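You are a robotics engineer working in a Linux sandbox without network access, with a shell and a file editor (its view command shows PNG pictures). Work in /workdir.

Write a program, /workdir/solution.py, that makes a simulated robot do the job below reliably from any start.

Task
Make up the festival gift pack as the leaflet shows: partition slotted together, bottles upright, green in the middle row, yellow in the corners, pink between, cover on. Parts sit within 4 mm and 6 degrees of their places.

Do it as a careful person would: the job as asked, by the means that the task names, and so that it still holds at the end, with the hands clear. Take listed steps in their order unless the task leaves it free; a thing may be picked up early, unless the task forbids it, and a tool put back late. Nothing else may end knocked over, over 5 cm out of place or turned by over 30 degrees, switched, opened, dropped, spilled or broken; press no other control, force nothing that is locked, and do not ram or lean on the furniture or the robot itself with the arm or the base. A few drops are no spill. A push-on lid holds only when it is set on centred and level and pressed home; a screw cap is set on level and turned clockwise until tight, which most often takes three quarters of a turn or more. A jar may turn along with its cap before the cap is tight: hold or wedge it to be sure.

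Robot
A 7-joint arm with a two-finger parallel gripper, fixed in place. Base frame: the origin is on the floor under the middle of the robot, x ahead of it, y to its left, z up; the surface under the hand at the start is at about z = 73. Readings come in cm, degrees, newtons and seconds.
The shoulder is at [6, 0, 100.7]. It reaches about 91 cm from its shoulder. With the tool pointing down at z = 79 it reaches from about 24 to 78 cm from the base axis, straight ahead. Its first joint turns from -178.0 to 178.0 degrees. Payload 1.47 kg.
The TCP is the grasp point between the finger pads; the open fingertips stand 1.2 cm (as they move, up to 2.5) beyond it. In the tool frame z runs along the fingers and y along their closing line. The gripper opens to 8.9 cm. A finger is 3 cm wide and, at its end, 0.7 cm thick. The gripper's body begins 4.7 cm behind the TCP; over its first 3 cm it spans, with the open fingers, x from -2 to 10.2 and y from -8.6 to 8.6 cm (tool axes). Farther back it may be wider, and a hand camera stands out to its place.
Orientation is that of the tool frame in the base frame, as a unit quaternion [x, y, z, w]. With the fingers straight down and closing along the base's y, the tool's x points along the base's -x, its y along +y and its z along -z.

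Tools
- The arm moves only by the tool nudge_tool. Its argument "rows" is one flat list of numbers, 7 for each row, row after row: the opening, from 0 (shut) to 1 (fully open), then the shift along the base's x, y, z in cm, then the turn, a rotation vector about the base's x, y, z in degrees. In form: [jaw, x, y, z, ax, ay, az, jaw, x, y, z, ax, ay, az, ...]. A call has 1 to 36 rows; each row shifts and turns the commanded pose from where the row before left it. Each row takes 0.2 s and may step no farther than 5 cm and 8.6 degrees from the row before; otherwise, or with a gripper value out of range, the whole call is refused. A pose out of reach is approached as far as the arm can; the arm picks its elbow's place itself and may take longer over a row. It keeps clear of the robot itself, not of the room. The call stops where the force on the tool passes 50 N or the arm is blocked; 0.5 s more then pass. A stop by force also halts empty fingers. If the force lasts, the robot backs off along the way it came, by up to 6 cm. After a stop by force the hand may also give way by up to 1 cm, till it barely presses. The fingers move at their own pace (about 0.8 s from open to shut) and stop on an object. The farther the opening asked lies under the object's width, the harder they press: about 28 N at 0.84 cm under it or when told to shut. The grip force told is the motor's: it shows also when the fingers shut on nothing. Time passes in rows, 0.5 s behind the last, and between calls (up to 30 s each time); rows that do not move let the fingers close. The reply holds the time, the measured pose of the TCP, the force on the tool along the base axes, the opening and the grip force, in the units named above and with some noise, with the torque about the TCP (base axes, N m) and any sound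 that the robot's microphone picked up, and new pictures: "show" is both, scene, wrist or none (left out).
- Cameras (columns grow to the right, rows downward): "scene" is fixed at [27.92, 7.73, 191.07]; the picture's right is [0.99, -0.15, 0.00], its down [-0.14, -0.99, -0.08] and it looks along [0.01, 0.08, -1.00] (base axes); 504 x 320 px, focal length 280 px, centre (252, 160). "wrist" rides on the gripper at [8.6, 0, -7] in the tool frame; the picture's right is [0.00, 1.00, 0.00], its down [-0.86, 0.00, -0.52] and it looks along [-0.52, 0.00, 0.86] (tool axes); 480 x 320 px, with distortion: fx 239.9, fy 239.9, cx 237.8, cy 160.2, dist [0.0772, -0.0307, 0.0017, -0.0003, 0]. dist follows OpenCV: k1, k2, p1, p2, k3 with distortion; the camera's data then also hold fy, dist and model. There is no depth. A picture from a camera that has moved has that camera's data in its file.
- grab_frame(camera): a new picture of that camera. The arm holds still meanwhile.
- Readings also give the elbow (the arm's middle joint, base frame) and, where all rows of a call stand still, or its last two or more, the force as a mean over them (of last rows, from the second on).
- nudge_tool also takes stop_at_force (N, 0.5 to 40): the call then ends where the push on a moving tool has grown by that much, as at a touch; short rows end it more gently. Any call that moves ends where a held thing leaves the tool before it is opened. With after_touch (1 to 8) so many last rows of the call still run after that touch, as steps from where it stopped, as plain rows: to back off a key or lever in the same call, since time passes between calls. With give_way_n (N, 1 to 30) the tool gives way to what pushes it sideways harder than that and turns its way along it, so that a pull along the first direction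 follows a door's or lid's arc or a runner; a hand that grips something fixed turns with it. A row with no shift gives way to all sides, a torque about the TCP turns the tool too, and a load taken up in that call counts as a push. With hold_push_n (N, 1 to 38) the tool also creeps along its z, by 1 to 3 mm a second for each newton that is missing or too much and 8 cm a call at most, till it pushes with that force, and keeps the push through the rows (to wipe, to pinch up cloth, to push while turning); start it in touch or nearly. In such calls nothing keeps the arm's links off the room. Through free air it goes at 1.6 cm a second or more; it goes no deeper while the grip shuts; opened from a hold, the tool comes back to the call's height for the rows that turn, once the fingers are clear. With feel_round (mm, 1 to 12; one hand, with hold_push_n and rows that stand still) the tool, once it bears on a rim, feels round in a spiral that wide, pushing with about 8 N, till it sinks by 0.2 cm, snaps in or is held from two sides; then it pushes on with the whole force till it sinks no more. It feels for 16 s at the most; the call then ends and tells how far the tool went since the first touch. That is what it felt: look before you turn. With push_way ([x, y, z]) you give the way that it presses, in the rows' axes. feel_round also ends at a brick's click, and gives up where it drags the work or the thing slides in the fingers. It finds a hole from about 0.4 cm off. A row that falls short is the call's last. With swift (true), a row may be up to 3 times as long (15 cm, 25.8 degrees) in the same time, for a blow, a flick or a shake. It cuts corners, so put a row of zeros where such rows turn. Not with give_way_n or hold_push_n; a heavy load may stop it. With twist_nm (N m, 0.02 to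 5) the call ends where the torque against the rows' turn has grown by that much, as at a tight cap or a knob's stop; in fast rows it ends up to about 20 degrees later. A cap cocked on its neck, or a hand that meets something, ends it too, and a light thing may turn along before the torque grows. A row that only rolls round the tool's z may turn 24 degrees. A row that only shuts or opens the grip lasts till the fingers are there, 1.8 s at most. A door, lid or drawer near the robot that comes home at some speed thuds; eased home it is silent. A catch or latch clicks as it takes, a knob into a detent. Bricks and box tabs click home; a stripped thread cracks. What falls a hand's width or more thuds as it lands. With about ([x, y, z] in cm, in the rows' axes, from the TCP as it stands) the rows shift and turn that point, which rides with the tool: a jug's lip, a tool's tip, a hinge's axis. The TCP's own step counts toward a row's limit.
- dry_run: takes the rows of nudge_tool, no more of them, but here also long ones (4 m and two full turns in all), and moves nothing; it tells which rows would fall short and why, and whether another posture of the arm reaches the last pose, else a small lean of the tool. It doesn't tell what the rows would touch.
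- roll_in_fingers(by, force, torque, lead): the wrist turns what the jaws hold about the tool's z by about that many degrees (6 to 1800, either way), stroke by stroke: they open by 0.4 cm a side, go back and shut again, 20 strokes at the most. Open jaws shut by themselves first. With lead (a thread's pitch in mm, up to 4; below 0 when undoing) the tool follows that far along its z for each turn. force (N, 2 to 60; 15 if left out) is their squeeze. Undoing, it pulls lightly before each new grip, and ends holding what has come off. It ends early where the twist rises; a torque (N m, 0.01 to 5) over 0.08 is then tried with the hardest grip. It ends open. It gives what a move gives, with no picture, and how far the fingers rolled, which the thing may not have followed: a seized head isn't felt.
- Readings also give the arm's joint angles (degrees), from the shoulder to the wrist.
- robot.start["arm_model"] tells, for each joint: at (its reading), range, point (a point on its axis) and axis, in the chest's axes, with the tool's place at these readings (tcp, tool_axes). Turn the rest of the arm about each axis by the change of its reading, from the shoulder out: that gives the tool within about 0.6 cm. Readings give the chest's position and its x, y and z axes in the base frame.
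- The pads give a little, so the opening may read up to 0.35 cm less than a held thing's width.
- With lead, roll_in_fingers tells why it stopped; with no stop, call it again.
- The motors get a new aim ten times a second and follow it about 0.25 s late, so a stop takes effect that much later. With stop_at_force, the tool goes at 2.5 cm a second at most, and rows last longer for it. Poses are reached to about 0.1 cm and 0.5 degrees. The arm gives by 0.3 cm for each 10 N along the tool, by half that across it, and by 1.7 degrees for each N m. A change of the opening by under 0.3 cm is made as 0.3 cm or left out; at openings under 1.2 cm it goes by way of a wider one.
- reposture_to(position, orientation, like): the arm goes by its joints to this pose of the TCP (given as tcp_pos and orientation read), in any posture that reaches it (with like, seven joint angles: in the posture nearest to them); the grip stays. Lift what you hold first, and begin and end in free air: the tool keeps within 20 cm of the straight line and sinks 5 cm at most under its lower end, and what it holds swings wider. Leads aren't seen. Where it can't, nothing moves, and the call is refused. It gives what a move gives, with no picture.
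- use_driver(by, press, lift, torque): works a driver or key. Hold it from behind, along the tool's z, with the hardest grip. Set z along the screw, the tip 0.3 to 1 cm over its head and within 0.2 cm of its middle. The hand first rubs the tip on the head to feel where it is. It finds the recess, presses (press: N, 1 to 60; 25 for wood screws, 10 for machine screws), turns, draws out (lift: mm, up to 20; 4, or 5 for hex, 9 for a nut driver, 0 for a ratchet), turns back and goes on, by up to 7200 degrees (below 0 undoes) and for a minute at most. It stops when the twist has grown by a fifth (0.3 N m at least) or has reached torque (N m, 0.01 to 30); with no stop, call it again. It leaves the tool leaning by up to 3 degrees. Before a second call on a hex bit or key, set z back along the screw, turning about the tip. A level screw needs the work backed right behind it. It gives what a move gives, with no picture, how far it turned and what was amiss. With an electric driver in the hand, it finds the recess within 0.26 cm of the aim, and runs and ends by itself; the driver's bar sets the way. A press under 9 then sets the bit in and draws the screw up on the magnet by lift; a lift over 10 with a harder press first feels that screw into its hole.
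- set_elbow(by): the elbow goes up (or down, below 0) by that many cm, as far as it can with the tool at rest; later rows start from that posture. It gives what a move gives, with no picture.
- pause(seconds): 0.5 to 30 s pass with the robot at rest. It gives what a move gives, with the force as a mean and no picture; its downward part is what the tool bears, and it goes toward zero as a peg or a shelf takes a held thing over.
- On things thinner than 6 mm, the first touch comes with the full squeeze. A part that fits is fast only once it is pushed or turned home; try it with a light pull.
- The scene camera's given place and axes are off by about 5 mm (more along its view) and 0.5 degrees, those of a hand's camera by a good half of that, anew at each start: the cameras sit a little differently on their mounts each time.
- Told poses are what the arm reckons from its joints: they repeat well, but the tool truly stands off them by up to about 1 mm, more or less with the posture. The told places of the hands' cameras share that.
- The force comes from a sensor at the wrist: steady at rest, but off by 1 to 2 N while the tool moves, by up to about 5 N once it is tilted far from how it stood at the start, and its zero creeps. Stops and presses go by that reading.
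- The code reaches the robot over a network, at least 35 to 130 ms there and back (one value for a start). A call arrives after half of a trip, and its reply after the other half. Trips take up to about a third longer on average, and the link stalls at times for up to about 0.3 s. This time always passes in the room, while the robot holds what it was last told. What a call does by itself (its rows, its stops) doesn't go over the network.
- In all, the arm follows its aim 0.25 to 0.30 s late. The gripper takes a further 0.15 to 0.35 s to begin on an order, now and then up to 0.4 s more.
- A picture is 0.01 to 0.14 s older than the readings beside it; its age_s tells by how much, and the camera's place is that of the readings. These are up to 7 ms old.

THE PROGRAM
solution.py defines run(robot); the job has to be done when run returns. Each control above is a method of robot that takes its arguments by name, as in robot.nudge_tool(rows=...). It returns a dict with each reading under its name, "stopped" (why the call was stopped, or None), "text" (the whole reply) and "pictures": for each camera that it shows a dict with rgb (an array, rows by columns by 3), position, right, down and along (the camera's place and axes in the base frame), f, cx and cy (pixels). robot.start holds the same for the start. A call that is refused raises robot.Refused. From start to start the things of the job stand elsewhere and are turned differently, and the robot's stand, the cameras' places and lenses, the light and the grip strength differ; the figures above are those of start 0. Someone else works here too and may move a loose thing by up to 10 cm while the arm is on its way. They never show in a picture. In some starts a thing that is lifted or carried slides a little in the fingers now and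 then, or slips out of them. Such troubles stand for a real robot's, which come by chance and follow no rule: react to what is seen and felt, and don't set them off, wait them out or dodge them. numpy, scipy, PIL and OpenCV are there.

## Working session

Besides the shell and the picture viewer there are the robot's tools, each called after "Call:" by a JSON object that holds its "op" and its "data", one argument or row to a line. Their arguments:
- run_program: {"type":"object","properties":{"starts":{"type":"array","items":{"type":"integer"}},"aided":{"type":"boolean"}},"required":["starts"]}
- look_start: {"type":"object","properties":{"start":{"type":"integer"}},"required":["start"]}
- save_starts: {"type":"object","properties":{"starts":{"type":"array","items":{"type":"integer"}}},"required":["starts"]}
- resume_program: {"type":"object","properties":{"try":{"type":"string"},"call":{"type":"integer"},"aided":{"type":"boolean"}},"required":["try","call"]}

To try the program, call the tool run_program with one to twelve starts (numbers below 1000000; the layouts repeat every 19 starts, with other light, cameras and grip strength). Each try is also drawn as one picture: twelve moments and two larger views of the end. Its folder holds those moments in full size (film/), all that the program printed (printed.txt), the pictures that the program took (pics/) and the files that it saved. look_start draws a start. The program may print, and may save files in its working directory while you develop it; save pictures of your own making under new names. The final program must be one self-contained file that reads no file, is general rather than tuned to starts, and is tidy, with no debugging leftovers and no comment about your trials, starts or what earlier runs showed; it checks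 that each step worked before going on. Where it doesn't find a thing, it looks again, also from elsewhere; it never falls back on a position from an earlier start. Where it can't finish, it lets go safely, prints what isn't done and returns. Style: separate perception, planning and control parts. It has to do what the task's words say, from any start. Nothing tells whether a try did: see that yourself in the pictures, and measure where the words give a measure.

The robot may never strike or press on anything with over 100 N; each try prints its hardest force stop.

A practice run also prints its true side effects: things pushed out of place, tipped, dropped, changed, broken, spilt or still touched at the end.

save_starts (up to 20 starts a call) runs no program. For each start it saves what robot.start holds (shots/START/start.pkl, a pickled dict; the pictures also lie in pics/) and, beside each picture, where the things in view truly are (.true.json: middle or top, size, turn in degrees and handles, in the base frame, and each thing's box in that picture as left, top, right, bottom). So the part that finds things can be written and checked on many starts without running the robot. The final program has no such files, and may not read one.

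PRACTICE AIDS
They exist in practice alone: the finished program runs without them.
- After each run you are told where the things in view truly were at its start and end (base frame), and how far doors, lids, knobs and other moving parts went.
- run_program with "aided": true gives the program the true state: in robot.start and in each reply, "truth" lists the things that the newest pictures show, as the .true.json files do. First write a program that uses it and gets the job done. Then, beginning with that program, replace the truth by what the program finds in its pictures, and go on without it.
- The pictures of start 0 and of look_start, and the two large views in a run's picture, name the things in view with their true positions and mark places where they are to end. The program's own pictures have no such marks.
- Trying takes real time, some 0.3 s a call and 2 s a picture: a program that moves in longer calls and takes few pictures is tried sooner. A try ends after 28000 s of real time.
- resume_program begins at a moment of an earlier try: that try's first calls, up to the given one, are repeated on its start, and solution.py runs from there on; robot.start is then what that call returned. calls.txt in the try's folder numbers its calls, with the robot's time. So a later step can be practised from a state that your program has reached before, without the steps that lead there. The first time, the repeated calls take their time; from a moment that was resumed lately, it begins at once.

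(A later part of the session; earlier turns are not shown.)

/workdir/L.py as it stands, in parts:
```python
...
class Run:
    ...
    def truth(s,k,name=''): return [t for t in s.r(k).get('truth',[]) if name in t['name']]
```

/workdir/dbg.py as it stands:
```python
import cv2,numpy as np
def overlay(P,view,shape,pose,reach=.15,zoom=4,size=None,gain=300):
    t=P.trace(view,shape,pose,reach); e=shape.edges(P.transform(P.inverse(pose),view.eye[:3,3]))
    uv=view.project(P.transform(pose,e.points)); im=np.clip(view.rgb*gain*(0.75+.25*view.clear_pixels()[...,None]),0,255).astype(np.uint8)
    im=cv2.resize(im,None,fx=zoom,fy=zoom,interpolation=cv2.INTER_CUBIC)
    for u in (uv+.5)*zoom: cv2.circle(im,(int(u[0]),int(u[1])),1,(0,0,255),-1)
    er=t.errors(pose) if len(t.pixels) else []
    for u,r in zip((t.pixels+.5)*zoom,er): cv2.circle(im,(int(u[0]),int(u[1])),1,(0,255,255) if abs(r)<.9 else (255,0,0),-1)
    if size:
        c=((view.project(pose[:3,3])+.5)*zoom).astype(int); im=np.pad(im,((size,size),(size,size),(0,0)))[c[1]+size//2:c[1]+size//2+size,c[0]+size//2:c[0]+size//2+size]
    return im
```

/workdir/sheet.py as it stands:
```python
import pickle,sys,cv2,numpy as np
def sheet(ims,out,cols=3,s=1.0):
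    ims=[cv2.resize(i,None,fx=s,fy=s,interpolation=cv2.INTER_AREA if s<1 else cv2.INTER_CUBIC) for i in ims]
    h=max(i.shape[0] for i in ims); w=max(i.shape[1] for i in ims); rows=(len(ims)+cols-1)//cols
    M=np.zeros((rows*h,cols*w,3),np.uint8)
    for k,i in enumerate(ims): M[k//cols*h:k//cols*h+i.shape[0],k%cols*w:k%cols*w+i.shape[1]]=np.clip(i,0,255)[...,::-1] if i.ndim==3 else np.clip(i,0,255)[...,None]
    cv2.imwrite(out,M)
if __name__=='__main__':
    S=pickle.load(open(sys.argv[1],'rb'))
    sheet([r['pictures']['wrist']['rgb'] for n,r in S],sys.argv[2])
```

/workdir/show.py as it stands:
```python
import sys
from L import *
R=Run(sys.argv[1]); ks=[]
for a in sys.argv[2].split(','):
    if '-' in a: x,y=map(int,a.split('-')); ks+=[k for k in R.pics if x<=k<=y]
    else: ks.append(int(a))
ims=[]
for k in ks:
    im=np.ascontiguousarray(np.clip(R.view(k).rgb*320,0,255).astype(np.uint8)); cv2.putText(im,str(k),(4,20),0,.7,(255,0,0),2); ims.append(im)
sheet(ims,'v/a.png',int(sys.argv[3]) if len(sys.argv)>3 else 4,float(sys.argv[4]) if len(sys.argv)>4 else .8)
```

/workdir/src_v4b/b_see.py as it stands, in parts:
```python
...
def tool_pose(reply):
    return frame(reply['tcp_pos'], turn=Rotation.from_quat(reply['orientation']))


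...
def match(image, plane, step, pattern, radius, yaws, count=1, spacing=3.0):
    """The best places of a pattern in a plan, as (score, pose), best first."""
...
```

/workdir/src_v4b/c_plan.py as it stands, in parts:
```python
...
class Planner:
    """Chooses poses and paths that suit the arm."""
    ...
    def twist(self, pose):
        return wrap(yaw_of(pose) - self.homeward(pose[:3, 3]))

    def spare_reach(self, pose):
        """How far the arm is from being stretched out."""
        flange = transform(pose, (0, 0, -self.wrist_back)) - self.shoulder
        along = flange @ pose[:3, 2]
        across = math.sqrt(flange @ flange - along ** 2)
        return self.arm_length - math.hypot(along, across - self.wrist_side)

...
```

```bash
cd /workdir && sed -n 481,900p src/d_ctl.py; cat src/y_drop.py src/x_exp.py src/z_dev.py; cat lg2.sh
```

```text
        for cell in self.cells:
            if cell not in seen:
                self.inspect(cell)

    def review_cells(self, views):
        """Measures the bottles that the views show in cells of their colour, and returns those cells."""
        caps = find_caps(views, self.base @ frame((0, 0, BOTTLE_HEIGHT - BASE_DEPTH)), np.add(LIP_HALF, 1))
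        seen = {cell: inverse(self.base) @ found.pose for colour, found in caps for cell in self.cells
                if colour == cell.kind and separation(self.base @ cell.pose, found.pose)[0] < 0.8}
        note('cells', len(seen), len(self.packed), [(self.cells.index(c), (p - c.pose)[:3, 3]) for c, p in seen.items()])
        self.packed.update(seen)
        return seen

    def off_centre(self):
        """The cells whose bottles stand too far from their middles."""
        return [cell for cell, pose in self.packed.items() if apart(pose, cell.pose) > 0.25]

    def shows(self, views, place):
        """Whether the views show a strip or the cover in its place."""
        seat = self.base @ place.pose
        if place.handling is STRIP:
            found = fit(views, StripShape(place.kind), seat, (0, 0.3, 0.3, 0, 0, 1), (0.3, 0.15))
        else:
            found = fit(views, CoverShape, seat, (0.3, 0.3, 0.5, 2, 2, 2))
        length, turn = separation(seat, found.pose)
        note('inspect', place.kind, found.support, (inverse(seat) @ found.pose)[:3, 3], turn)
        return found.holds() and length < 0.4 and turn < 2.0


# =============================================================================
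# Control: the job
# =============================================================================
class Job:
    """Fills the leaflet's places one by one."""

    def __init__(self, robot):
        camera = Camera(robot.start)
        self.planner = Planner(robot.start, camera)
        self.arm = Arm(robot, camera, self.planner)
        self.places = leaflet()
        self.lookout = Lookout(self.arm, self.places)

    @property
    def to_do(self):
        return [place for place in self.places if place not in self.lookout.slotted and place not in self.lookout.packed]

    def run(self):
        lookout, cover = self.lookout, self.places[-1]
        lookout.survey()
        lookout.calibrate()
        lookout.locate_crate()
        lookout.seek_cover()
        for place in self.places[:STRIP_COUNT]:
            self.fill(place)
        for _ in range(3):
            for cell in lookout.cells:
                if cell in self.to_do:
                    with contextlib.suppress(NotYet):
                        self.fill(cell)
                    self.tidy()
            lookout.review_pack()
            self.tidy()
            if self.to_do == [cover]:
                self.fill(cover)
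                return
        raise GiveUp('not all of the bottles could be packed')

    def fill(self, place):
        pick = self.pick_strip if place.handling is STRIP else self.pick_bottle if place.handling is BOTTLE else self.pick_cover
        for failures in range(10):
            with self.attempt(place):
                if not (failures and place.handling is STRIP and self.pick_fallen_strip(place)):
                    pick(place)
                self.put(place)
            if self.lookout.inspect(place):
                if place.handling is STRIP:
                    self.lookout.slotted.append(place)
                return
        raise GiveUp(f'the {place.name} could not be put in its place')

    def tidy(self):
        """Centres the bottles that have shifted in their cells."""
        for _ in range(2):
            for cell in self.lookout.off_centre():
                with self.attempt(cell):
                    self.centre_bottle(cell)
                self.lookout.inspect(cell)

    @contextlib.contextmanager
    def attempt(self, place):
        try:
            yield
        except Mishap as mishap:
            print(f'{place.name}: {mishap}')
            note('MISHAP', mishap)
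            self.withdraw()

    # ---- picking -------------------------------------------------------------
    def pick_strip(self, place):
        lookout = self.lookout
        for part in lookout.standing_strips(place.kind):
            if grip := lookout.obstacles(part).choose(self.planner.rack_grips(part, place, lookout.base), part):
                break
        else:
            raise Mishap(f'no {place.name} stands free in the rack')
        view = self.arm.view_from(grip.hover(part, 5.6), grip.opening)
        found = fit([view], StripShape(place.kind), part, (0, 0.3, 0, 0, 0, 0), (0.3, 0.15))
        note('strip hover', grip.lean, grip.depth, grip.aside, grip.lead_in[0].depth, grip.lead_in[0].askew, found)
        if not found.holds(0.5):
            raise Mishap('the strip is no longer where it was')
        lookout.racked = lookout.neighbours(part)
        self.take(found.pose, grip, place)

    def pick_bottle(self, place):
        lookout, part = self.lookout, None
        lookout.fallen.pop(place.kind, None)
        if lookout.lacks(place.kind):
            lookout.count_bottles()
        if lookout.lacks(place.kind):
            part = self.recover_bottle(place.kind)
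        if lookout.is_blocked(place):
            raise NotYet('a fallen bottle lies over the cell')
        self.take(*self.approach_bottle(lookout.next_bottle(place.kind) if part is None else part, place), place)

    def approach_bottle(self, part, place):
        """Brings the open fingers over a bottle's cap. Returns its exact pose and the grip for it."""
        grip = self.planner.bottle_grip(part, place, self.lookout.base)
        stations = [shifted(grip.pose(part), 5 * unit(yaw_of(grip.pose(part))) + [0, 0, 11]), grip.hover(part, 3.55)]
        views = list(self.lookout.visit(stations, BOTTLE.opening))
        found = fit_cap(views, part)
        note('cap', grip.lean, found)
        if not found.holds() or place.kind not in [colour_at(view, found.pose) for view in views]:
            raise Mishap('the bottle is no longer where it was')
        return found.pose, grip

    def pick_cover(self, place):
        if not self.lookout.seek_cover():
            raise GiveUp('the cover could not be found again')
        part = self.lookout.cover
        grip = self.planner.cover_grip(part, place, self.lookout.base)
        view = self.arm.view_from(raised(grip.pose(part), 4.5), COVER.opening)
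        found = fit([view], CoverShape, part, (0.3, 0.3, 0.3, 0, 0, 1))
        note('cover hover', grip.lean, found)
        if not found.holds():
            raise Mishap('the cover is no longer where it was')
        self.take(found.pose, grip, place)

    def take(self, part, grip, place):
        """Grasps a part and lifts it to the carrying height."""
        way = self.planner.way_out(grip, part, place, self.lookout.base)
        self.grasp(part, grip, place.handling, way)
        self.arm.follow([pose for start, end, pace in zip(way, way[1:], (1.2, 2.0, 2.0)) for pose in straight(start, end, pace)])
        if self.arm.gap > 1.1 * place.handling.width + 0.2:
            raise Mishap('the part does not sit right in the fingers')

    def grasp(self, part, grip, handling, way):
        """Shuts the fingers on a part from just above it."""
        arm = self.arm
        if not all(arm.creep(pose) for pose in grip.way_in(part)):
            raise Mishap('the fingers met something on their way down')
        arm.follow([arm.aim], 0.0, rest=5)
        note('gripped', arm.gap, (inverse(arm.pose) @ part)[:3, 3])
        if arm.gap < handling.width / 2:
            arm.follow([arm.aim], grip.opening, rest=3)
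            raise Mishap('the fingers did not get hold of the part')
        arm.load = Load(handling, grip.held(part, arm.pose), way)

    # ---- placing -------------------------------------------------------------
    def put(self, place):
        """Sets the load into its place; where it jams, the base is measured anew and the aim varied."""
        arm, lookout = self.arm, self.lookout
        turn, _ = self.planner.way_round(place, lookout.base, arm.load.held)

        def seat(x=0.0, y=0.0):
            return lookout.base @ place.pose @ frame((x, y, 0), turn) @ inverse(arm.load.held)

        for offset in ((0, 0), (0, 0), (0.13, 0), (-0.13, 0), (0, 0.15), (0, -0.15)):
            stations = self.planner.stations_over_base(raised(seat(), place.drop), lookout.base)
            if not any(lookout.update_base([self.look_past_load(station)]) for station in stations):
                raise Mishap('the base is no longer where it was')
            over = raised(seat(*offset), place.drop)
            arm.swing(over, 2.0, rest=2)
            if arm.touches(raised(seat(*offset), place.handling.entry + 1.6), 5.0, 0.5):
                raise Mishap('something is in the way over the pack')
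            if arm.lower_into(seat(*offset), place.handling.slide):
                note('home', True, (arm.pose - seat())[:3, 3])
                arm.let_go()
                return
            note('AGAIN')
            arm.rise(over[2, 3])
        raise Mishap('the part does not go into its place')

    def centre_bottle(self, cell):
        part, grip = self.approach_bottle(self.lookout.base @ self.lookout.packed[cell], cell)
        self.set_over(part, grip, BOTTLE, (self.lookout.base @ cell.pose)[:3, 3])

    def set_over(self, part, grip, handling, position):
        """Lifts a part a little and sets it down again at a position close by."""
        arm, start = self.arm, grip.pose(part)
        self.grasp(part, grip, handling, [start] + [raised(start, 0.8)] * 3)
        seat = shifted(start, position - transform(arm.pose, arm.load.held[:3, 3]))
        note('CENTRE', (seat - start)[:3, 3])
        arm.follow(straight(arm.aim, raised(start, 0.8), 0.4) + straight(raised(start, 0.8), raised(seat, 0.8), 0.2))
        if not arm.lower_into(seat, handling.slide):
            raise Mishap('the part does not settle')
        arm.let_go()

    def look_past_load(self, station):
        """The view from a station. If the cover is held, the view also tells how it now sits in the fingers."""
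        view, load = self.arm.view_from(station), self.arm.load
        if load.handling is COVER:
            found = fit([view], CoverShape, view.tool @ load.held, (0.3, 0.3, 1, 1, 1, 3))
            note('in hand', found.support, (inverse(view.tool @ load.held) @ found.pose)[:3, 3], separation(view.tool @ load.held, found.pose)[1])
            if found.holds():
                load.held = inverse(view.tool) @ found.pose
        return view

    # ---- when something went wrong -------------------------------------------
    def pick_fallen_strip(self, place):
        """Takes up a strip of the place's kind that has fallen. Tells whether there was one."""
        lookout = self.lookout
        lookout.seek_cover()
        part = lookout.seek_fallen_strip(place.kind, sum(other.kind == place.kind for other in self.to_do))
        if part is None:
            return False
        grip = self.face_grip(part, place.kind)
        if grip is None and lies_flat(part) and self.pinch_edges(part, place.kind):
            part = self.lay_on_cover(part)
            grip = self.face_grip(part, place.kind)
        if grip is None:
            if any(move(part, place) for move in (self.tip_onto_cover, self.push_endwise, self.shift_cover, self.slide)):
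                raise Mishap('the fingers could not take the fallen strip as it lay')
            raise GiveUp('a strip has fallen where the fingers cannot get round it')
        note('raising', part, roll_of(part), 'lean', grip.lean, 'depth', grip.depth, 'askew', grip.askew, 'along', grip.along, grip.opening)
        lookout.go_to(grip.hover(part, 10), grip.opening)
        self.take(part, grip, place)
        self.regrip(place, grip.turn)
        return True

    def face_grip(self, part, kind):
        return self.lookout.obstacles(part).choose(self.planner.face_grips(part, kind, self.lookout.cover), part)

    def pinch_edges(self, part, kind):
        """Takes up a lying strip by its edges. Tells whether it could."""
        arm, lookout, face = self.arm, self.lookout, face_of(part)
        grips = self.planner.edge_grips(face, kind, face_of(lookout.cover @ jutting_from_cover(part)))
        grip = lookout.obstacles_over_bed(part).choose(grips, face)
        if grip is None:
            return False
        lookout.go_to(grip.hover(face, 10), grip.opening)
        if not arm.creep(grip.hover(face, 0.9)):
            return False
        bearing = {}
        if arm.touches(grip.hover(face, -1.2), 3.0, 0.15):      # the fingertips have to stay on the table as they close
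            bearing = {'hold_push_n': 4.0}
            arm.follow([arm.aim], rest=8, **bearing)
        note('edge touch', bearing, grip.lean, grip.along, grip.askew, roll_of(face), (inverse(grip.pose(face)) @ arm.pose)[:3, 3], arm.force)
        arm.follow([arm.aim], grip.opening - 1.8, rest=5, **bearing)
        note('edges', arm.gap, arm.force, (inverse(grip.pose(face)) @ arm.pose)[:3, 3])
        start = arm.aim
        if arm.gap < arm.opening + 0.3:
            arm.follow([raised(start, 1.0)], grip.opening, rest=3)
            return False
        clear = self.planner.within_reach(at_least(start, lookout.table + CARRY_HEIGHT + 4))
        arm.load = Load(FLAT_STRIP, grip.held(face, arm.pose), [start, clear, clear, clear])
        arm.follow(straight(start, raised(start, 1.5), 0.4))
        arm.opening = 0.0
        arm.rise(clear[2, 3])
        return True

    def lay_on_cover(self, part):
        """Lays the pinched strip where the fingers can get round it, and returns its new pose."""
        rest = jutting_from_cover(part)
        return self.set_on_cover([face_of(rest)]) @ inverse(face_of(rest)) @ rest

    def regrip(self, place, turn):
        """Stands the held strip on the cover, between the open fingers, and takes it anew by its middle."""
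        part = self.set_on_cover([STANDING_ON_COVER, STANDING_ON_COVER @ frame(yaw=180)])
        self.take(part, self.planner.strip_grip(part, place, self.lookout.base, [turn]), place)

    def set_on_cover(self, poses):
        """Sets the load down at the handiest of some poses on the cover, and returns where it now is."""
        return self.set_down(self.planner.spot_on_cover(self.lookout.cover, poses, self.arm.load.held))

    def set_down(self, part):
        arm = self.arm
        seat = part @ inverse(arm.load.held)
        arm.swing(self.planner.within_reach(raised(seat, 5)), 2.0, rest=2)
        if not arm.touches(raised(seat, 1.5), 4.0) and not arm.touches(raised(seat, -1.5), 4.0, 0.25):
            raise Mishap('there is nothing to set the part on')
        note('laid', (arm.pose - seat)[:3, 3], separation(arm.pose, seat)[1], arm.reply['joint angles'])
        arm.let_go()
        return part

    def tip_onto_cover(self, part, place):
        """Takes a strip that is upside down and lets it tip over on the cover. Tells whether it could."""
        grip = self.face_grip(upended(part), place.kind)
        if grip is None or lies_flat(part) and self.lookout.bears(part):
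            return False
        note('TIP', grip)
        self.lookout.go_to(grip.hover(upended(part), 10), grip.opening)
        self.take(upended(part), grip, place)
        self.set_on_cover([LEANING_ON_COVER, LEANING_ON_COVER @ frame(yaw=180)])
        self.arm.glide(self.arm.aim @ frame((0, 0, -4)), 0.5, opening=3.0)
        return True

    def push_endwise(self, part, place):
        """Pushes a leaning strip along till its far end stands free. Tells whether it could."""
        top = part if abs(roll_of(part)) < 90 else upended(part)
        for length in (3.5, -3.5, 5.5, -5.5) if abs(roll_of(top)) < 70 else ():
            push = self.lookout.obstacles(part).choose(self.planner.pushing_grips(top, place.kind, length), top)
            if push and self.face_grip(shifted(top, length * unit(yaw_along(top))), place.kind):
                note('PUSH', length, push)
                self.lookout.go_to(push.hover(top, 10), push.opening)
                if self.arm.creep(push.way_in(top)[0]):
                    self.arm.touches(push.pose(top), 4.0)
                    self.arm.glide(shifted(self.arm.aim, -0.3 * length * unit(yaw_along(top))), 0.5)
                    return True
        return False

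    def shift_cover(self, part, place):
        """Moves the cover along its board, away from a fallen strip. Tells whether there was room to."""
        lookout, cover = self.lookout, self.lookout.cover
        board = lookout.board()
        side = -np.sign(transform(inverse(board), lookout.base[:3, 3])[0])
        shift = side * 5.0 - transform(inverse(board), cover[:3, 3])[0]
        x, y, _ = np.abs(transform(inverse(cover), face_of(part)[:3, 3])) - [*COVER_HALF, 0]
        if side * shift < 1.5 or not 0 < max(x, y) < 9:
            return False
        note('SHIFT COVER', shift)
        grip = self.planner.cover_grip(cover, self.places[-1], lookout.base)
        lookout.go_to(grip.hover(cover, 4), grip.opening)
        self.set_over(cover, grip, COVER, transform(cover, (shift, 0, 0)))
        return True

    def slide(self, part, place):
        """Draws a lying strip along under the shut fingertips. Tells whether there was room to."""
        arm, lookout = self.arm, self.lookout
        face, obstacles = levelled(face_of(part)), lookout.obstacles_over_bed(part)
        shift = self.planner.freeing_shift(face, place.kind, obstacles, lookout.bed(part)) if lies_flat(part) else None
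        grip = None if shift is None else obstacles.choose(self.planner.touching_grips(face, place.kind, shift), face)
        note('SLIDE', shift, grip)
        if grip is None:
            return False
        lookout.go_to(grip.hover(face, 5), grip.opening)
        if arm.touches(grip.hover(face, -1.5), 3.0, 0.25):
            arm.follow([arm.aim] * 3 + straight(arm.aim, shifted(arm.aim, shift), 0.25), hold_push_n=4.0)
        return True

    def recover_bottle(self, colour):
        """Gets a missing bottle to stand, and returns its pose; None if it isn't found or can't be got at yet."""
        arm, lookout, planner = self.arm, self.lookout, self.planner
        lookout.seek_cover()
        part = lookout.seek_stray_bottle(colour)
        if part is None or part[2, 2] > 0.99:
            return None if part is None else frame(part[:3, 3])
        obstacles = lookout.obstacles(part, floor=0.0)
        if grip := obstacles.choose(planner.righting_grips(part), part):
            self.lift_bottle(part, grip, (lookout.cover @ STANDING_ON_COVER)[:3, 3])
            part = self.set_on_cover([frame((0, COVER_HALF[1] - 3.2, BOTTLE_HEIGHT), yaw) for yaw in range(0, 360, 10)])
            arm.glide(arm.aim @ frame((0, 0, -5)), 1.0)
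            arm.rise(part[2, 3] + 11)
            return part
        crate = lookout.point(lookout.crate, BOARD)
        if grip := obstacles.choose(planner.side_grips(part, range(-114, 115, 12)), part):
            spot = planner.spot_on_crate(crate, lookout.obstacles(frame(crate), floor=-9), grip)
            if spot is not None:
                self.lift_bottle(part, grip, crate)
                self.set_down(spot)
                raise Mishap('the fallen bottle had to be laid on the crate first')
        lookout.fallen[colour] = part
        return None

    def lift_bottle(self, part, grip, goal):
        """Takes up a fallen bottle and carries it, leaning as it was, till it is over a position."""
        arm, start = self.arm, grip.pose(part)
        note('righting', part, grip, tilt_of(start), self.planner.twist(start))
        height = self.lookout.table + CARRY_HEIGHT + BOTTLE_HEIGHT + 2 - grip.depth
        clear = self.planner.within_reach(at_least(raised(start, 6), height))
        handling = FALLEN_BOTTLE if grip.depth > CAP_HEIGHT else replace(BOTTLE, opening=grip.opening)
        self.lookout.go_to(grip.hover(part, 10), grip.opening)
        self.grasp(part, grip, handling, [start, raised(start, 6), clear, clear])
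        arm.rise(clear[2, 3])
        over = frame((*goal[:2], clear[2, 3]), self.planner.homeward(goal) - yaw_of(start)) @ frame(turn=rotation_of(start))
        arm.swing(self.planner.within_reach(over), 2.0)

    def withdraw(self):
        """Puts back what the hand holds, if anything, and takes the hand up into free air."""
        arm = self.arm
        try:
            if arm.load:
                start, lifted, clear, inner = arm.load.way
                arm.rise(inner[2, 3])
                arm.swing(inner, 2.0)
                arm.follow(straight(inner, clear, 2.0) + straight(clear, lifted, 2.0))
                arm.touches(raised(start, -0.3), 4.0)
        except Mishap as mishap:
            print(f'While putting a part back: {mishap}')
            if arm.load:
                arm.touches(raised(arm.aim, self.lookout.table + 3 - arm.aim[2, 3]), 4.0)
        if arm.load:
            arm.let_go()
        for _ in range(3):
            with contextlib.suppress(Mishap):
                arm.rise(self.lookout.table + TRAVEL_HEIGHT)


def run(robot):
    job = Job(robot)
    try:
        job.run()
    except (GiveUp, Mishap, robot.Refused) as trouble:
        print(f'Stopped: {trouble}.')
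        print('Not put in place:', ', '.join(place.name for place in job.to_do))
        with contextlib.suppress(Mishap, robot.Refused):
            job.withdraw()
    else:
        print('The gift pack is made up.')


# ---- development: drops parts on purpose, by opening the fingers ----
import random
DROP = dict(strip=1.0, bottle=0.6, cover=1.0, early=0.4, only=None, rows=(7, 30))
class _Dropper:
    def __init__(s, robot):
        s._r = robot; s.start = robot.start; s.Refused = robot.Refused; s.left = None; s.job = None; s.done = set()
        s.rnd = random.Random(int(abs(sum(robot.start['tcp_pos'])) * 100) + SEED); s.load = None
    def __getattr__(s, name): return getattr(s._r, name)
    def nudge_tool(s, rows, **k):
        load = s.job.arm.load
        if load is not s.load:
            s.load = load; s.left = None
            key = len(s.job.to_do)
            if load and key not in s.done:
                s.done.add(key)
                kind = 'strip' if load.handling is STRIP else 'bottle' if load.handling is BOTTLE else 'cover'
                if s.rnd.random() < DROP[kind] if DROP['only'] is None else key in DROP['only']:
                    s.left = s.rnd.choice([3, 4, 4, 5, 6]) if s.rnd.random() < DROP['early'] * (kind == 'strip') else s.rnd.randrange(*DROP['rows'])
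        R = np.array(rows).reshape(-1, 7)
        if s.left is None or not load: return s._r.nudge_tool(rows=rows, **k)
        if s.left >= len(R):
            s.left -= len(R); return s._r.nudge_tool(rows=rows, **k)
        R = R[:s.left + 3].copy(); R[s.left:, 0] = (load.handling.width + 0.45) / FULL_GAP
        R = np.vstack([R, [R[-1, 0], 0, 0, 0, 0, 0, 0]]); n = s.left; s.left = None
        s._r.nudge_tool(rows=R.ravel().tolist())
        r = dict(s._r.nudge_tool(rows=[0.0] * 7)); r['stopped'] = 'dropped on purpose'
        note('DROPPED', n, r['tcp_pos'])
        return r
_Job = Job
class Job(_Job):
    def __init__(s, robot):
        d = _Dropper(robot); super().__init__(d); d.job = s
    def run(s):
        DROP.update(strip=1.0, early=0.6)
        L = s.lookout
        L.survey(); L.calibrate(); L.seek_cover()
        while s.to_do[0].handling is STRIP:
            s.fill(s.to_do[0])
    def pick_fallen_strip(s, place):
        note('TRUTH', [(t['name'][:5], t['centre'], t['yaw'], t['tilt']) for t in s.arm.reply['truth'] if t['tilt'] > 4.5 and 'eaflet' not in t['name']])
        return super().pick_fallen_strip(place)


# ---- development wrapper ----
import pickle, traceback
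np.set_printoptions(suppress=True, linewidth=220, precision=2)
_LOG = []; _CALLS = []
def _fmt(w):
    if isinstance(w, Fit):
        return f"[{w.pose[:3,3]} yaw {yaw_of(w.pose):.1f} tilt {tilt_of(w.pose):.1f} sup {w.support:.2f} n {w.matches} sd {np.round(w.doubt,3)}]"
    if isinstance(w, np.ndarray) and w.shape == (4, 4):
        return f"<{w[:3,3]} yaw {yaw_of(w):.1f} tilt {tilt_of(w):.1f}>"
    if isinstance(w, (float, np.floating)): return f"{w:.2f}"
    if isinstance(w, (list, tuple)): return '(' + ' '.join(_fmt(x) for x in w) + ')'
    return str(w)
def note(*words):
    _LOG.append(f"#{len(_CALLS)} " + ' '.join(_fmt(w) for w in words))
class _Spy:
    def __init__(s, robot): s._r = robot; s.start = robot.start; s.Refused = robot.Refused
    def __getattr__(s, name):
        f = getattr(s._r, name)
        def g(**k):
            try: r = f(**k)
            except s.Refused as e:
                _LOG.append(f"   REFUSED {name} {e}"); raise
            _CALLS.append((name, k, r))
            extra = [l for l in r['text'].split('\n') if l.split(':')[0] not in ('time_s','tcp_pos','orientation','wrist_force','torque','finger_gap','gripper_force','joint angles','elbow','chest position','chest axes','mean force',"joints allow a turn about the tool's z of")]
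            extra=[e for e in extra if 'changed by as much' not in e and 'stops so far' not in e]
            if extra or r['stopped'] and 'changed by as much' not in r['stopped']: _LOG.append(f"   #{len(_CALLS)} t={r['time_s']} {r['tcp_pos']} gap {r['finger_gap']} stop={(r['stopped'] or '')[:60]} {[e[:150] for e in extra if not e.startswith('stopped in row')]}")
            return r
        return g
_run = run
def run(robot):
    try: _run(_Spy(robot))
    except Exception: 
        _LOG.append(traceback.format_exc()); print(traceback.format_exc()[-600:])
    open('log.txt', 'w').write('\n'.join(_LOG) + '\n')
    pickle.dump(robot.start, open('start.pkl', 'wb'))
    for k in range(0, len(_CALLS), 100): pickle.dump(_CALLS[k:k + 100], open(f'calls{k // 100:02d}.pkl', 'wb'))
#!/bin/bash
# lg2.sh RUN from to [regex]
awk -v a=$2 -v b=$3 '{k=$1; sub(/#/,"",k); if (k+0>=a && k+0<=b) print}' runs/$1/log.txt | grep -E "${4:-DROPPED|TRUTH|measured|edge|raising|laid|MISHAP|REFUS|SLIDE|SHIFT|PUSH|TIP|standing|AGAIN|home}" | sed -E 's/ +/ /g; s/np.float64//g; s/\]> \[\[.*//; s/(\.[0-9]{2})[0-9]+/\1/g; s/ \[\[.*sup/ sup/; s/ sd .*//' | cut -c1-${5:-170}
```

```bash
cd /workdir && ls runs | tail -12 && for r in $(ls runs | grep '^046'); do echo $r; tail -3 runs/$r/printed.txt | cut -c1-160; done
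```

```text
045_start12
045_start14
045_start3
045_start8
046_start1
046_start11
046_start12
046_start14
046_start16
046_start3
046_start4
046_start6
046_start1
short strip: the fingers could not take the fallen strip as it lay
Stopped: the short strip could not be put in its place.
Not put in place: short strip, short strip, short strip, green bottle, green bottle, green bottle, green bottle, pink bottle, pink bottle, pink bottle, pink bot
046_start11
short strip: the part slipped out of the fingers
short strip: the part slipped out of the fingers
The gift pack is made up.
046_start12
short strip: the part does not go into its place
Stopped: a strip has fallen where the fingers cannot get round it.
Not put in place: short strip, short strip, short strip, green bottle, green bottle, green bottle, green bottle, pink bottle, pink bottle, pink bottle, pink bot
046_start14
short strip: no short strip stands free in the rack
Stopped: the short strip could not be put in its place.
Not put in place: short strip, green bottle, green bottle, green bottle, green bottle, pink bottle, pink bottle, pink bottle, pink bottle, yellow bottle, yellow
046_start16
long strip: the arm fell short of its aim
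Stopped: the long strip could not be put in its place.
Not put in place: long strip, short strip, short strip, short strip, green bottle, green bottle, green bottle, green bottle, pink bottle, pink bottle, pink bott
046_start3
short strip: the fingers met something on their way down
short strip: the fingers met something on their way down
The gift pack is made up.
046_start4
short strip: the part slipped out of the fingers
short strip: the part slipped out of the fingers
The gift pack is made up.
046_start6
long strip: no long strip stands free in the rack
Stopped: the long strip could not be put in its place.
Not put in place: long strip, short strip, short strip, short strip, green bottle, green bottle, green bottle, green bottle, pink bottle, pink bottle, pink bott
```

```bash
cd /workdir && ./lg2.sh 046_start12 0 340 'DROPPED|TRUTH|raising|laid|MISHAP|AGAIN|home|inspect|down|gripped|standing' 190 | head -70; cat L.py
```

```text
#25 gripped 0.29 [-0.03 0. 0.8 ]
#28 DROPPED 4 (17.25 63.31 94.93)
#28 MISHAP the part slipped out of the fingers
#32 inspect long 0.10 [0. 0.08 0.24] 0.19
#36 inspect long 0.07 [0. 0.01 0.27] 0.54
#36 TRUTH ((long (14.80 63.70 77.80) -48.00 28))
#44 standing 2 short short short long
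#51 raising <[15.64 64.91 80.4 ] yaw 127.1 tilt 28.8> 28.03 lean 24 depth 1.70 askew -8.03 along -9.45 1.28
#56 gripped 0.35 [9.23 0.43 4.79]
#60 laid [-0.01 0.06 -0.25] 0.73 (67.90 30.40 1.50 92.50 28.30 49.10 -78.90)
#63 gripped 0.29 [0.59 0.01 0.82]
#68 down [ 0.06 -0.04 0.03]
#69 home True [ 0.06 -0.01 0.03]
#74 inspect long 1.00 [-0. -0.02 -0.08] 0.01
#88 MISHAP no long strip stands free in the rack
#92 inspect long 0.11 [0. 0.07 0.23] 0.10
#96 inspect long 0.11 [-0. 0.13 0.33] 0.01
#96 TRUTH ()
#104 standing 1 short short long short
#113 gripped 0.29 [0.2 0.48 1.33]
#115 DROPPED 3 (13.14 67.25 88.32)
#115 MISHAP the part slipped out of the fingers
#119 inspect long 0.12 [0. 0.06 0.22] 0.18
#123 inspect long 0.08 [0. 0.04 0.36] 0.38
#123 TRUTH ((long (13.80 68.20 78.00) -50.00 17))
#131 standing 1 short short short
#144 MISHAP the fingers could not take the fallen strip as it lay
#148 inspect long 0.13 [0. 0.08 0.2 ] 0.42
#152 inspect long 0.09 [0. 0.02 0.35] 0.40
#152 TRUTH ()
#160 standing 1 short long short long
#170 gripped 0.29 [0.23 0.04 1.69]
#175 down [-0.02 0.01 -0.03]
#176 home True [ 0. 0.02 -0.03]
#181 inspect long 0.99 [-0. -0.01 -0.13] 0.13
#190 gripped 0.29 [0.03 0.04 0.84]
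#193 DROPPED 15 (35.56 47.14 95.04)
#193 MISHAP the part slipped out of the fingers
#197 inspect short 0.25 [ 0. -0.14 -1.3 ] 0.33
#201 inspect short 0.17 [0. 0.28 0.39] 0.11
#201 TRUTH ((short (35.60 47.30 80.40) -75.00 12))
#209 standing 3 short short
#237 raising <[35.68 46.65 83.34] yaw 105.6 tilt 12.2> 2.14 lean 24 depth 1.70 askew 0.00 along 0.00 0.95
#242 gripped 0.32 [ 0.8 -0.15 0.86]
#246 laid [ 0.03 -0.02 -0.18] 0.09 (73.20 44.60 7.50 71.40 16.90 49.30 -58.60)
#249 gripped 0.29 [0.68 0.05 0.92]
#254 down [-0.03 -0.05 5.06]
#261 AGAIN
#266 down [-0.11 0.06 5.2 ]
#273 AGAIN
#278 down [0.02 0.05 5.22]
#285 AGAIN
#290 down [ 0.01 -0.01 4.95]
#293 down [0.06 0.01 4.75]
#300 AGAIN
#305 down [-0.05 -0.05 5.05]
#307 down [ 0.01 -0.05 4.75]
#314 AGAIN
#319 down [-0.01 0.02 5.3 ]
#326 AGAIN
#327 MISHAP the part does not go into its place
#335 inspect short 0.05 [ 0. -0.07 -0.35] 3.12
#339 inspect short 0.08 [ 0. -0.17 0.22] 1.43
#339 TRUTH ((long (35.50 44.40 79.40) -164.00 16))
import pickle,re,numpy as np,cv2
import per as P
from per import *
from dbg import overlay
from sheet import sheet
np.set_printoptions(suppress=True,linewidth=200,precision=2)
import glob
def load(d): return pickle.load(open(d+'/start.pkl','rb')),[c for f in sorted(glob.glob(d+'/calls[0-9]*.pkl')) for c in pickle.load(open(f,'rb'))]
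class Run:
    def __init__(s,name):
        s.d='/workdir/runs/'+name; s.start,s.calls=load(s.d); s.log=open(s.d+'/log.txt').read().split('\n')
        s.cam=Camera(s.start); s.pics=[k+1 for k,c in enumerate(s.calls) if 'wrist' in c[2].get('pictures',{})]
        s.cam.balance([s.view(k).raw for k in s.pics[:3]])
        for l in s.log:
            if 'calibrated' in l: s.cam.correction=np.array(re.search(r'\[(.*?)\]',l).group(1).split(),float)
    def r(s,k): return s.calls[k-1][2]
    def view(s,k): return View(s.cam,s.r(k))
    def at(s,word): return [int(l.split()[0][1:]) for l in s.log if l.startswith('#') and (l.split(' ',1)[1]+' ').startswith(word+' ')]
    def truth(s,k,name=''): return [t for t in s.r(k).get('truth',[]) if name in t['name']]
```

```bash
cd /workdir && ./lg2.sh 046_start16 170 215 '.' 200 | grep -v '^ ' | head -40
```

```text
#170 cover sup 1.00 n 156
#176 rack short sup 0.85 n 329
#176 rack short sup 1.00 n 377
#176 rack short sup 0.99 n 375
#176 standing 1 short short short
#176 fallen ((0.44 <[31.85 52.66 72.89] yaw 55.6 tilt 87.8>) (0.40 <[31.61 52.87 73.21] yaw 81.9 tilt 87.0>))
#183 measured 0.74 -87.15 [29.55 54.82 73.01] <[31.73 52.77 73.15] yaw -133.3 tilt 87.2> sup 0.49 n 249
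#189 edge touch {'hold_push_n': 4.0} -8 9.45 -2.85 2.85 [-0.02 0.02 0.1 ] [-0.22 -2.22 3.75]
#190 resync 0.25
#190 edges 6.00 [ 0.76 -1.04 3.94] [-0.13 0.01 -0.14]
#193 resync 0.34
#194 resync 6.16
#194 MISHAP the arm fell short of its aim
#195 resync 3.21
#205 base sup 0.93 n 454
#205 inspect long 0.18 [-0. 0.14 0.14] 0.10
#209 base sup 0.99 n 470
#209 inspect long 0.19 [ 0. -0.11 -0.13] 0.72
#209 TRUTH ((long (29.60 54.80 73.10) -133.00 90))
#212 cover sup 1.00 n 156
```

```bash
cd /workdir && cat > t85.py <<'E'
from L import *
R=Run('046_start16')
for k in range(190,197):
    n,kw,r=R.calls[k-1]
    print(k,n,len(kw.get('rows',[]))//7,r['tcp_pos'],r['joint angles'],r['stopped'])
print([l for l in R.r(194)['text'].split('\n')][-4:])
print([l for l in R.log if l.startswith('   #19')][:4])
pl=Planner(R.start,R.cam)
for k in (193,194): print(pl.spare_reach(tool_pose(R.r(k))),pl.twist(tool_pose(R.r(k))))
print([(t['name'],t['centre'],t['yaw']) for t in R.truth(170) if 'over' in t['name'] or 'ase' in t['name']])
print(R.start['arm_model']['range'])
E
python t85.py
```

```text
190 nudge_tool 6 [22.92, 47.76, 75.34] [77.1, 24.4, -5.8, 127.2, -2.7, 21.2, -152.4] None
191 nudge_tool 4 [22.84, 47.65, 76.59] [76.9, 22.4, -5.6, 127.5, -3.1, 23.0, -152.3] None
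192 nudge_tool 8 [22.9, 47.68, 91.88] [74.8, 4.9, -3.3, 121.4, -4.1, 46.5, -152.6] None
193 nudge_tool 21 [14.47, 65.77, 90.18] [90.1, 51.1, -10.8, 51.8, 2.1, 83.0, -50.2] None
194 nudge_tool 22 [14.82, 68.1, 89.17] [87.0, 67.0, -9.7, 24.5, 2.6, 94.1, -49.9] None
195 nudge_tool 4 [14.74, 67.98, 90.69] [86.8, 65.3, -8.2, 25.2, 1.2, 94.6, -49.8] None
196 nudge_tool 2 [14.47, 65.06, 91.99] [89.3, 47.4, -8.7, 55.0, 0.1, 82.9, -49.7] None
['out of reach, approached as far as the arm can: row 8 (row 8: the arm is stretched; short by 0.4 cm and 0.0 degrees)', "joints allow a turn about the tool's z of: [230.0, -130.0]", 'chest position: [-0.01, -0.0, 100.69]', 'chest axes: [[1.0, 0.0, 0.0], [0.0, 1.0, 0.0], [0.0, 0.0, 1.0]]']
["   #194 t=516.5 [14.82, 68.1, 89.17] gap 6.0 stop= ['out of reach, approached as far as the arm can: row 8 (row 8: the arm is stretched; short by 0.4 cm and 0.0 degrees)']", "   #195 t=517.9 [14.74, 67.98, 90.69] gap 6.0 stop= ['out of reach, approached as far as the arm can: row 2 (row 2: the arm is stretched; short by 1.5 cm and 0.0 degrees)']"]
2.0626331298620215 50.07406506441578
-0.006961121001452852 50.11509598425272
[('gift pack base', [41.6, 45.8, 76.0], -127.0), ('gift pack cover', [22.6, 78.0, 79.5], -47.0)]
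[[-175.0, 175.0], [-116.0, 118.0], [-175.0, 175.0], [-3.0, 181.0], [-175.0, 175.0], [-95.0, 178.0], [-175.0, 175.0]]
```

```bash
cd /workdir && cat > t86.py <<'E'
from L import *
R=Run('046_start12')
for k in (181,197,201,235,252,253,264,276,335,339):
    ks=[p for p in R.pics if p<=k][-1]
    print(ks,[(t['name'][:12],t['centre'],t['yaw'],t['tilt']) for t in R.truth(ks) if t['name'][:4] in('long','shor') and t['centre'][0]>25 or 'base' in t['name']])
print([p for p in R.pics if 170<p<270])
E
python t86.py | cut -c1-330
```

```text
181 [('gift pack ba', [35.7, 47.2, 76.0], -163.0, 0), ('long partiti', [35.0, 49.7, 76.8], -163.0, 0), ('long partiti', [36.4, 44.6, 76.8], -164.0, 0)]
197 [('gift pack ba', [35.7, 47.2, 76.0], -163.0, 0), ('long partiti', [35.0, 49.7, 76.8], -163.0, 0), ('long partiti', [36.3, 44.6, 76.8], -163.0, 0), ('short partit', [35.6, 47.3, 80.4], -75.0, 12)]
201 [('gift pack ba', [35.7, 47.2, 76.0], -163.0, 0), ('long partiti', [35.0, 49.7, 76.8], -163.0, 0), ('long partiti', [36.3, 44.6, 76.8], -163.0, 0), ('short partit', [35.6, 47.3, 80.4], -75.0, 12)]
235 [('gift pack ba', [35.7, 47.2, 76.0], -163.0, 0), ('long partiti', [35.0, 49.7, 76.8], -163.0, 0), ('long partiti', [36.3, 44.6, 76.8], -163.0, 0), ('short partit', [35.6, 47.3, 80.4], -75.0, 12)]
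251 [('gift pack ba', [35.5, 47.1, 76.0], -164.0, 0), ('long partiti', [34.8, 49.7, 76.8], -164.0, 0), ('long partiti', [35.4, 44.4, 79.4], -165.0, 16), ('short partit', [35.5, 47.2, 90.9], -73.0, 0)]
251 [('gift pack ba', [35.5, 47.1, 76.0], -164.0, 0), ('long partiti', [34.8, 49.7, 76.8], -164.0, 0), ('long partiti', [35.4, 44.4, 79.4], -165.0, 16), ('short partit', [35.5, 47.2, 90.9], -73.0, 0)]
263 [('gift pack ba', [35.5, 47.1, 76.0], -164.0, 0), ('long partiti', [34.7, 49.7, 76.8], -164.0, 0), ('long partiti', [35.3, 44.3, 79.5], -164.0, 16), ('short partit', [35.4, 47.3, 90.9], -74.0, 0)]
275 [('gift pack ba', [35.5, 47.1, 76.0], -164.0, 0), ('long partiti', [34.8, 49.7, 77.2], -164.0, 2), ('long partiti', [35.3, 44.5, 79.4], -165.0, 16), ('short partit', [35.4, 47.2, 90.8], -74.0, 0)]
335 [('gift pack ba', [35.5, 47.1, 76.0], -164.0, 0), ('long partiti', [34.7, 49.7, 76.8], -164.0, 0), ('long partiti', [35.5, 44.4, 79.4], -164.0, 16)]
339 [('gift pack ba', [35.5, 47.1, 76.0], -164.0, 0), ('long partiti', [34.7, 49.7, 76.8], -164.0, 0), ('long partiti', [35.5, 44.4, 79.4], -164.0, 16)]
[172, 180, 181, 184, 185, 186, 196, 197, 200, 201, 203, 205, 206, 207, 208, 209, 212, 213, 214, 215, 216, 219, 220, 221, 222, 223, 226, 227, 228, 229, 230, 233, 234, 235, 236, 237, 251, 263]
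```

```bash
cd /workdir && ./lg2.sh 046_start14 300 440 'DROPPED|TRUTH|raising|laid|MISHAP|fallen|standing|measured|SLIDE|PUSH|TIP|SHIFT' 230 | head -24; echo; ./lg2.sh 046_start6 20 110 'DROPPED|TRUTH|raising|laid|MISHAP|fallen|standing|measured|SLIDE|PUSH|TIP|SHIFT' 230 | head -14
```

```text
#303 measured 0.25 -80.33 [14.98 62.79 73.28] <[17.09 60.72 73.78] yaw -140.2 tilt 80.3> sup 0.50 n 192
#310 measured 0.27 -66.16 [15.09 62.58 72.53] <[17.09 60.69 73.74] yaw -139.4 tilt 66.2> sup 0.49 n 192
#317 fallen ()
#348 DROPPED 1 (10.75 67.35 94.98)
#348 MISHAP the part slipped out of the fingers
#356 TRUTH ((short (-5.10 68.10 73.70) -68.00 85) (short (5.30 66.00 75.70) -46.00 90))
#364 standing 2 
#364 fallen ((0.40 <[ 3.03 63.98 76.02] yaw -45.5 tilt 86.8>) (0.40 <[ 3.03 63.97 75.94] yaw -36.0 tilt 87.5>))
#371 measured 0.41 90.31 [ 5.19 66.05 75.77] <[ 3.01 64. 75.75] yaw 164.7 tilt 89.7> sup 0.50 n 200
#382 laid [0.04 0.03 1.27] 0.19 (77.90 50.20 3.70 67.10 21.70 50.40 -67.20)
#383 raising <[ 9.61 71.5 83.15] yaw -73.9 tilt 90.0> 90.00 lean 24 depth 1.15 askew -30.00 along 0.00 1.97
#392 laid [ 0.02 0.07 -0.19] 0.56 (50.50 51.50 42.60 70.50 -15.00 52.90 -51.20)
#415 MISHAP no short strip stands free in the rack
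#422 TRUTH ((short (-5.10 68.10 73.70) -68.00 85))
#430 standing 1 
#430 fallen ((0.00 <[22.26 75. 80.23] yaw -51.2 tilt 1.4>))
#437 measured 0.04 -25.88 [21.95 73.86 77.1 ] <[22.57 75.11 79.75] yaw -52.1 tilt 27.8> sup 0.14 n 52

#28 DROPPED 14 (31.00 40.09 94.90)
#28 MISHAP the part slipped out of the fingers
#36 TRUTH ((long (29.60 41.40 76.80) -131.00 10))
#45 standing 2 short short short long
#45 fallen ()
#52 fallen ()
#59 fallen ()
#66 fallen ()
#94 MISHAP no long strip stands free in the rack
#101 TRUTH ((long (29.50 41.60 76.80) -131.00 13))
#110 standing 1 short short short
#110 fallen ()
```

```bash
cd /workdir && cat > t87.py <<'E'
from L import *
R=Run('046_start14')
print([l[:200] for l in R.log if re.match(r'#4[3-7]\d (fallen|measured)',l)])
print([p for p in R.pics if 422<p<480])
print([(t['name'][:12],t['centre'],t['yaw']) for t in R.truth(426) if 'ottle' not in t['name']])
R=Run('046_start6'); print([p for p in R.pics if 36<p<70])
E
python t87.py; python show.py 046_start14 426-430 3 0.7; cp v/a.png v/b.png;  python show.py 046_start6 55-59 3 0.7
```

```text
['#430 fallen ((0.00 <[22.26 75.   80.23] yaw -51.2 tilt 1.4>))', '#437 measured 0.04 -25.88 [21.95 73.86 77.1 ] <[22.57 75.11 79.75] yaw -52.1 tilt 27.8> [[22.54 75.1  79.8 ] yaw -52.2 tilt 27.1 sup 0.14 n 52 sd [0.   0.04 0.06 0.   0.48 0.34]]', '#444 fallen ((0.32 <[ 6.49 61.2  73.93] yaw -37.9 tilt 76.7>) (0.31 <[10.76 65.24 74.47] yaw 15.0 tilt 87.1>) (0.30 <[ 6.5  61.15 74.45] yaw -143.2 tilt 89.3>))', '#451 measured 0.29 93.64 [ 8.49 63.2  73.94] <[ 6.37 61.09 73.75] yaw 147.0 tilt 86.4> [[ 6.33 61.04 73.77] yaw 132.6 tilt 86.4 sup 0.37 n 148 sd [0.   0.03 0.01 0.   0.08 0.33]]', '#458 measured 0.34 -84.12 [ 8.46 63.14 74.02] <[10.59 65.23 74.33] yaw -31.8 tilt 84.1> [[10.59 65.23 74.22] yaw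 -30.5 tilt 84.1 sup 0.19 n 78 sd [0.   0.05 0.01 0.   0.15 0.48]]', '#465 measured 0.30 94.87 [ 8.47 63.15 74.01] <[ 6.34 61.05 73.76] yaw 150.0 tilt 85.1> [[ 6.32 61.02 73.82] yaw 118.8 tilt 85.1 sup 0.38 n 151 sd [0.   0.03 0.01 0.   0.09 0.31]]', '#472 fallen ()', '#479 fallen ()']
[424, 426, 427, 428, 429, 430, 433, 434, 435, 436, 437, 440, 441, 442, 443, 444, 447, 448, 449, 450, 451, 454, 455, 456, 457, 458, 461, 462, 463, 464, 465, 468, 469, 470, 471, 472, 475, 476, 477, 478, 479]
[('gift pack ba', [39.4, 47.6, 76.0], 153.0), ('gift pack co', [17.2, 78.8, 79.5], -45.0), ('long partiti', [40.5, 49.9, 76.8], 153.0), ('long partiti', [38.1, 45.2, 76.8], 153.0), ('short partit', [-5.1, 68.1, 73.7], -68.0), ('short partit', [39.4, 47.6, 76.8], -118.0), ('short partit', [44.0, 45.1, 76.8], -117.0)]
[39, 41, 42, 43, 44, 45, 48, 49, 50, 51, 52, 55, 56, 57, 58, 59, 62, 63, 64, 65, 66, 68, 69]
```

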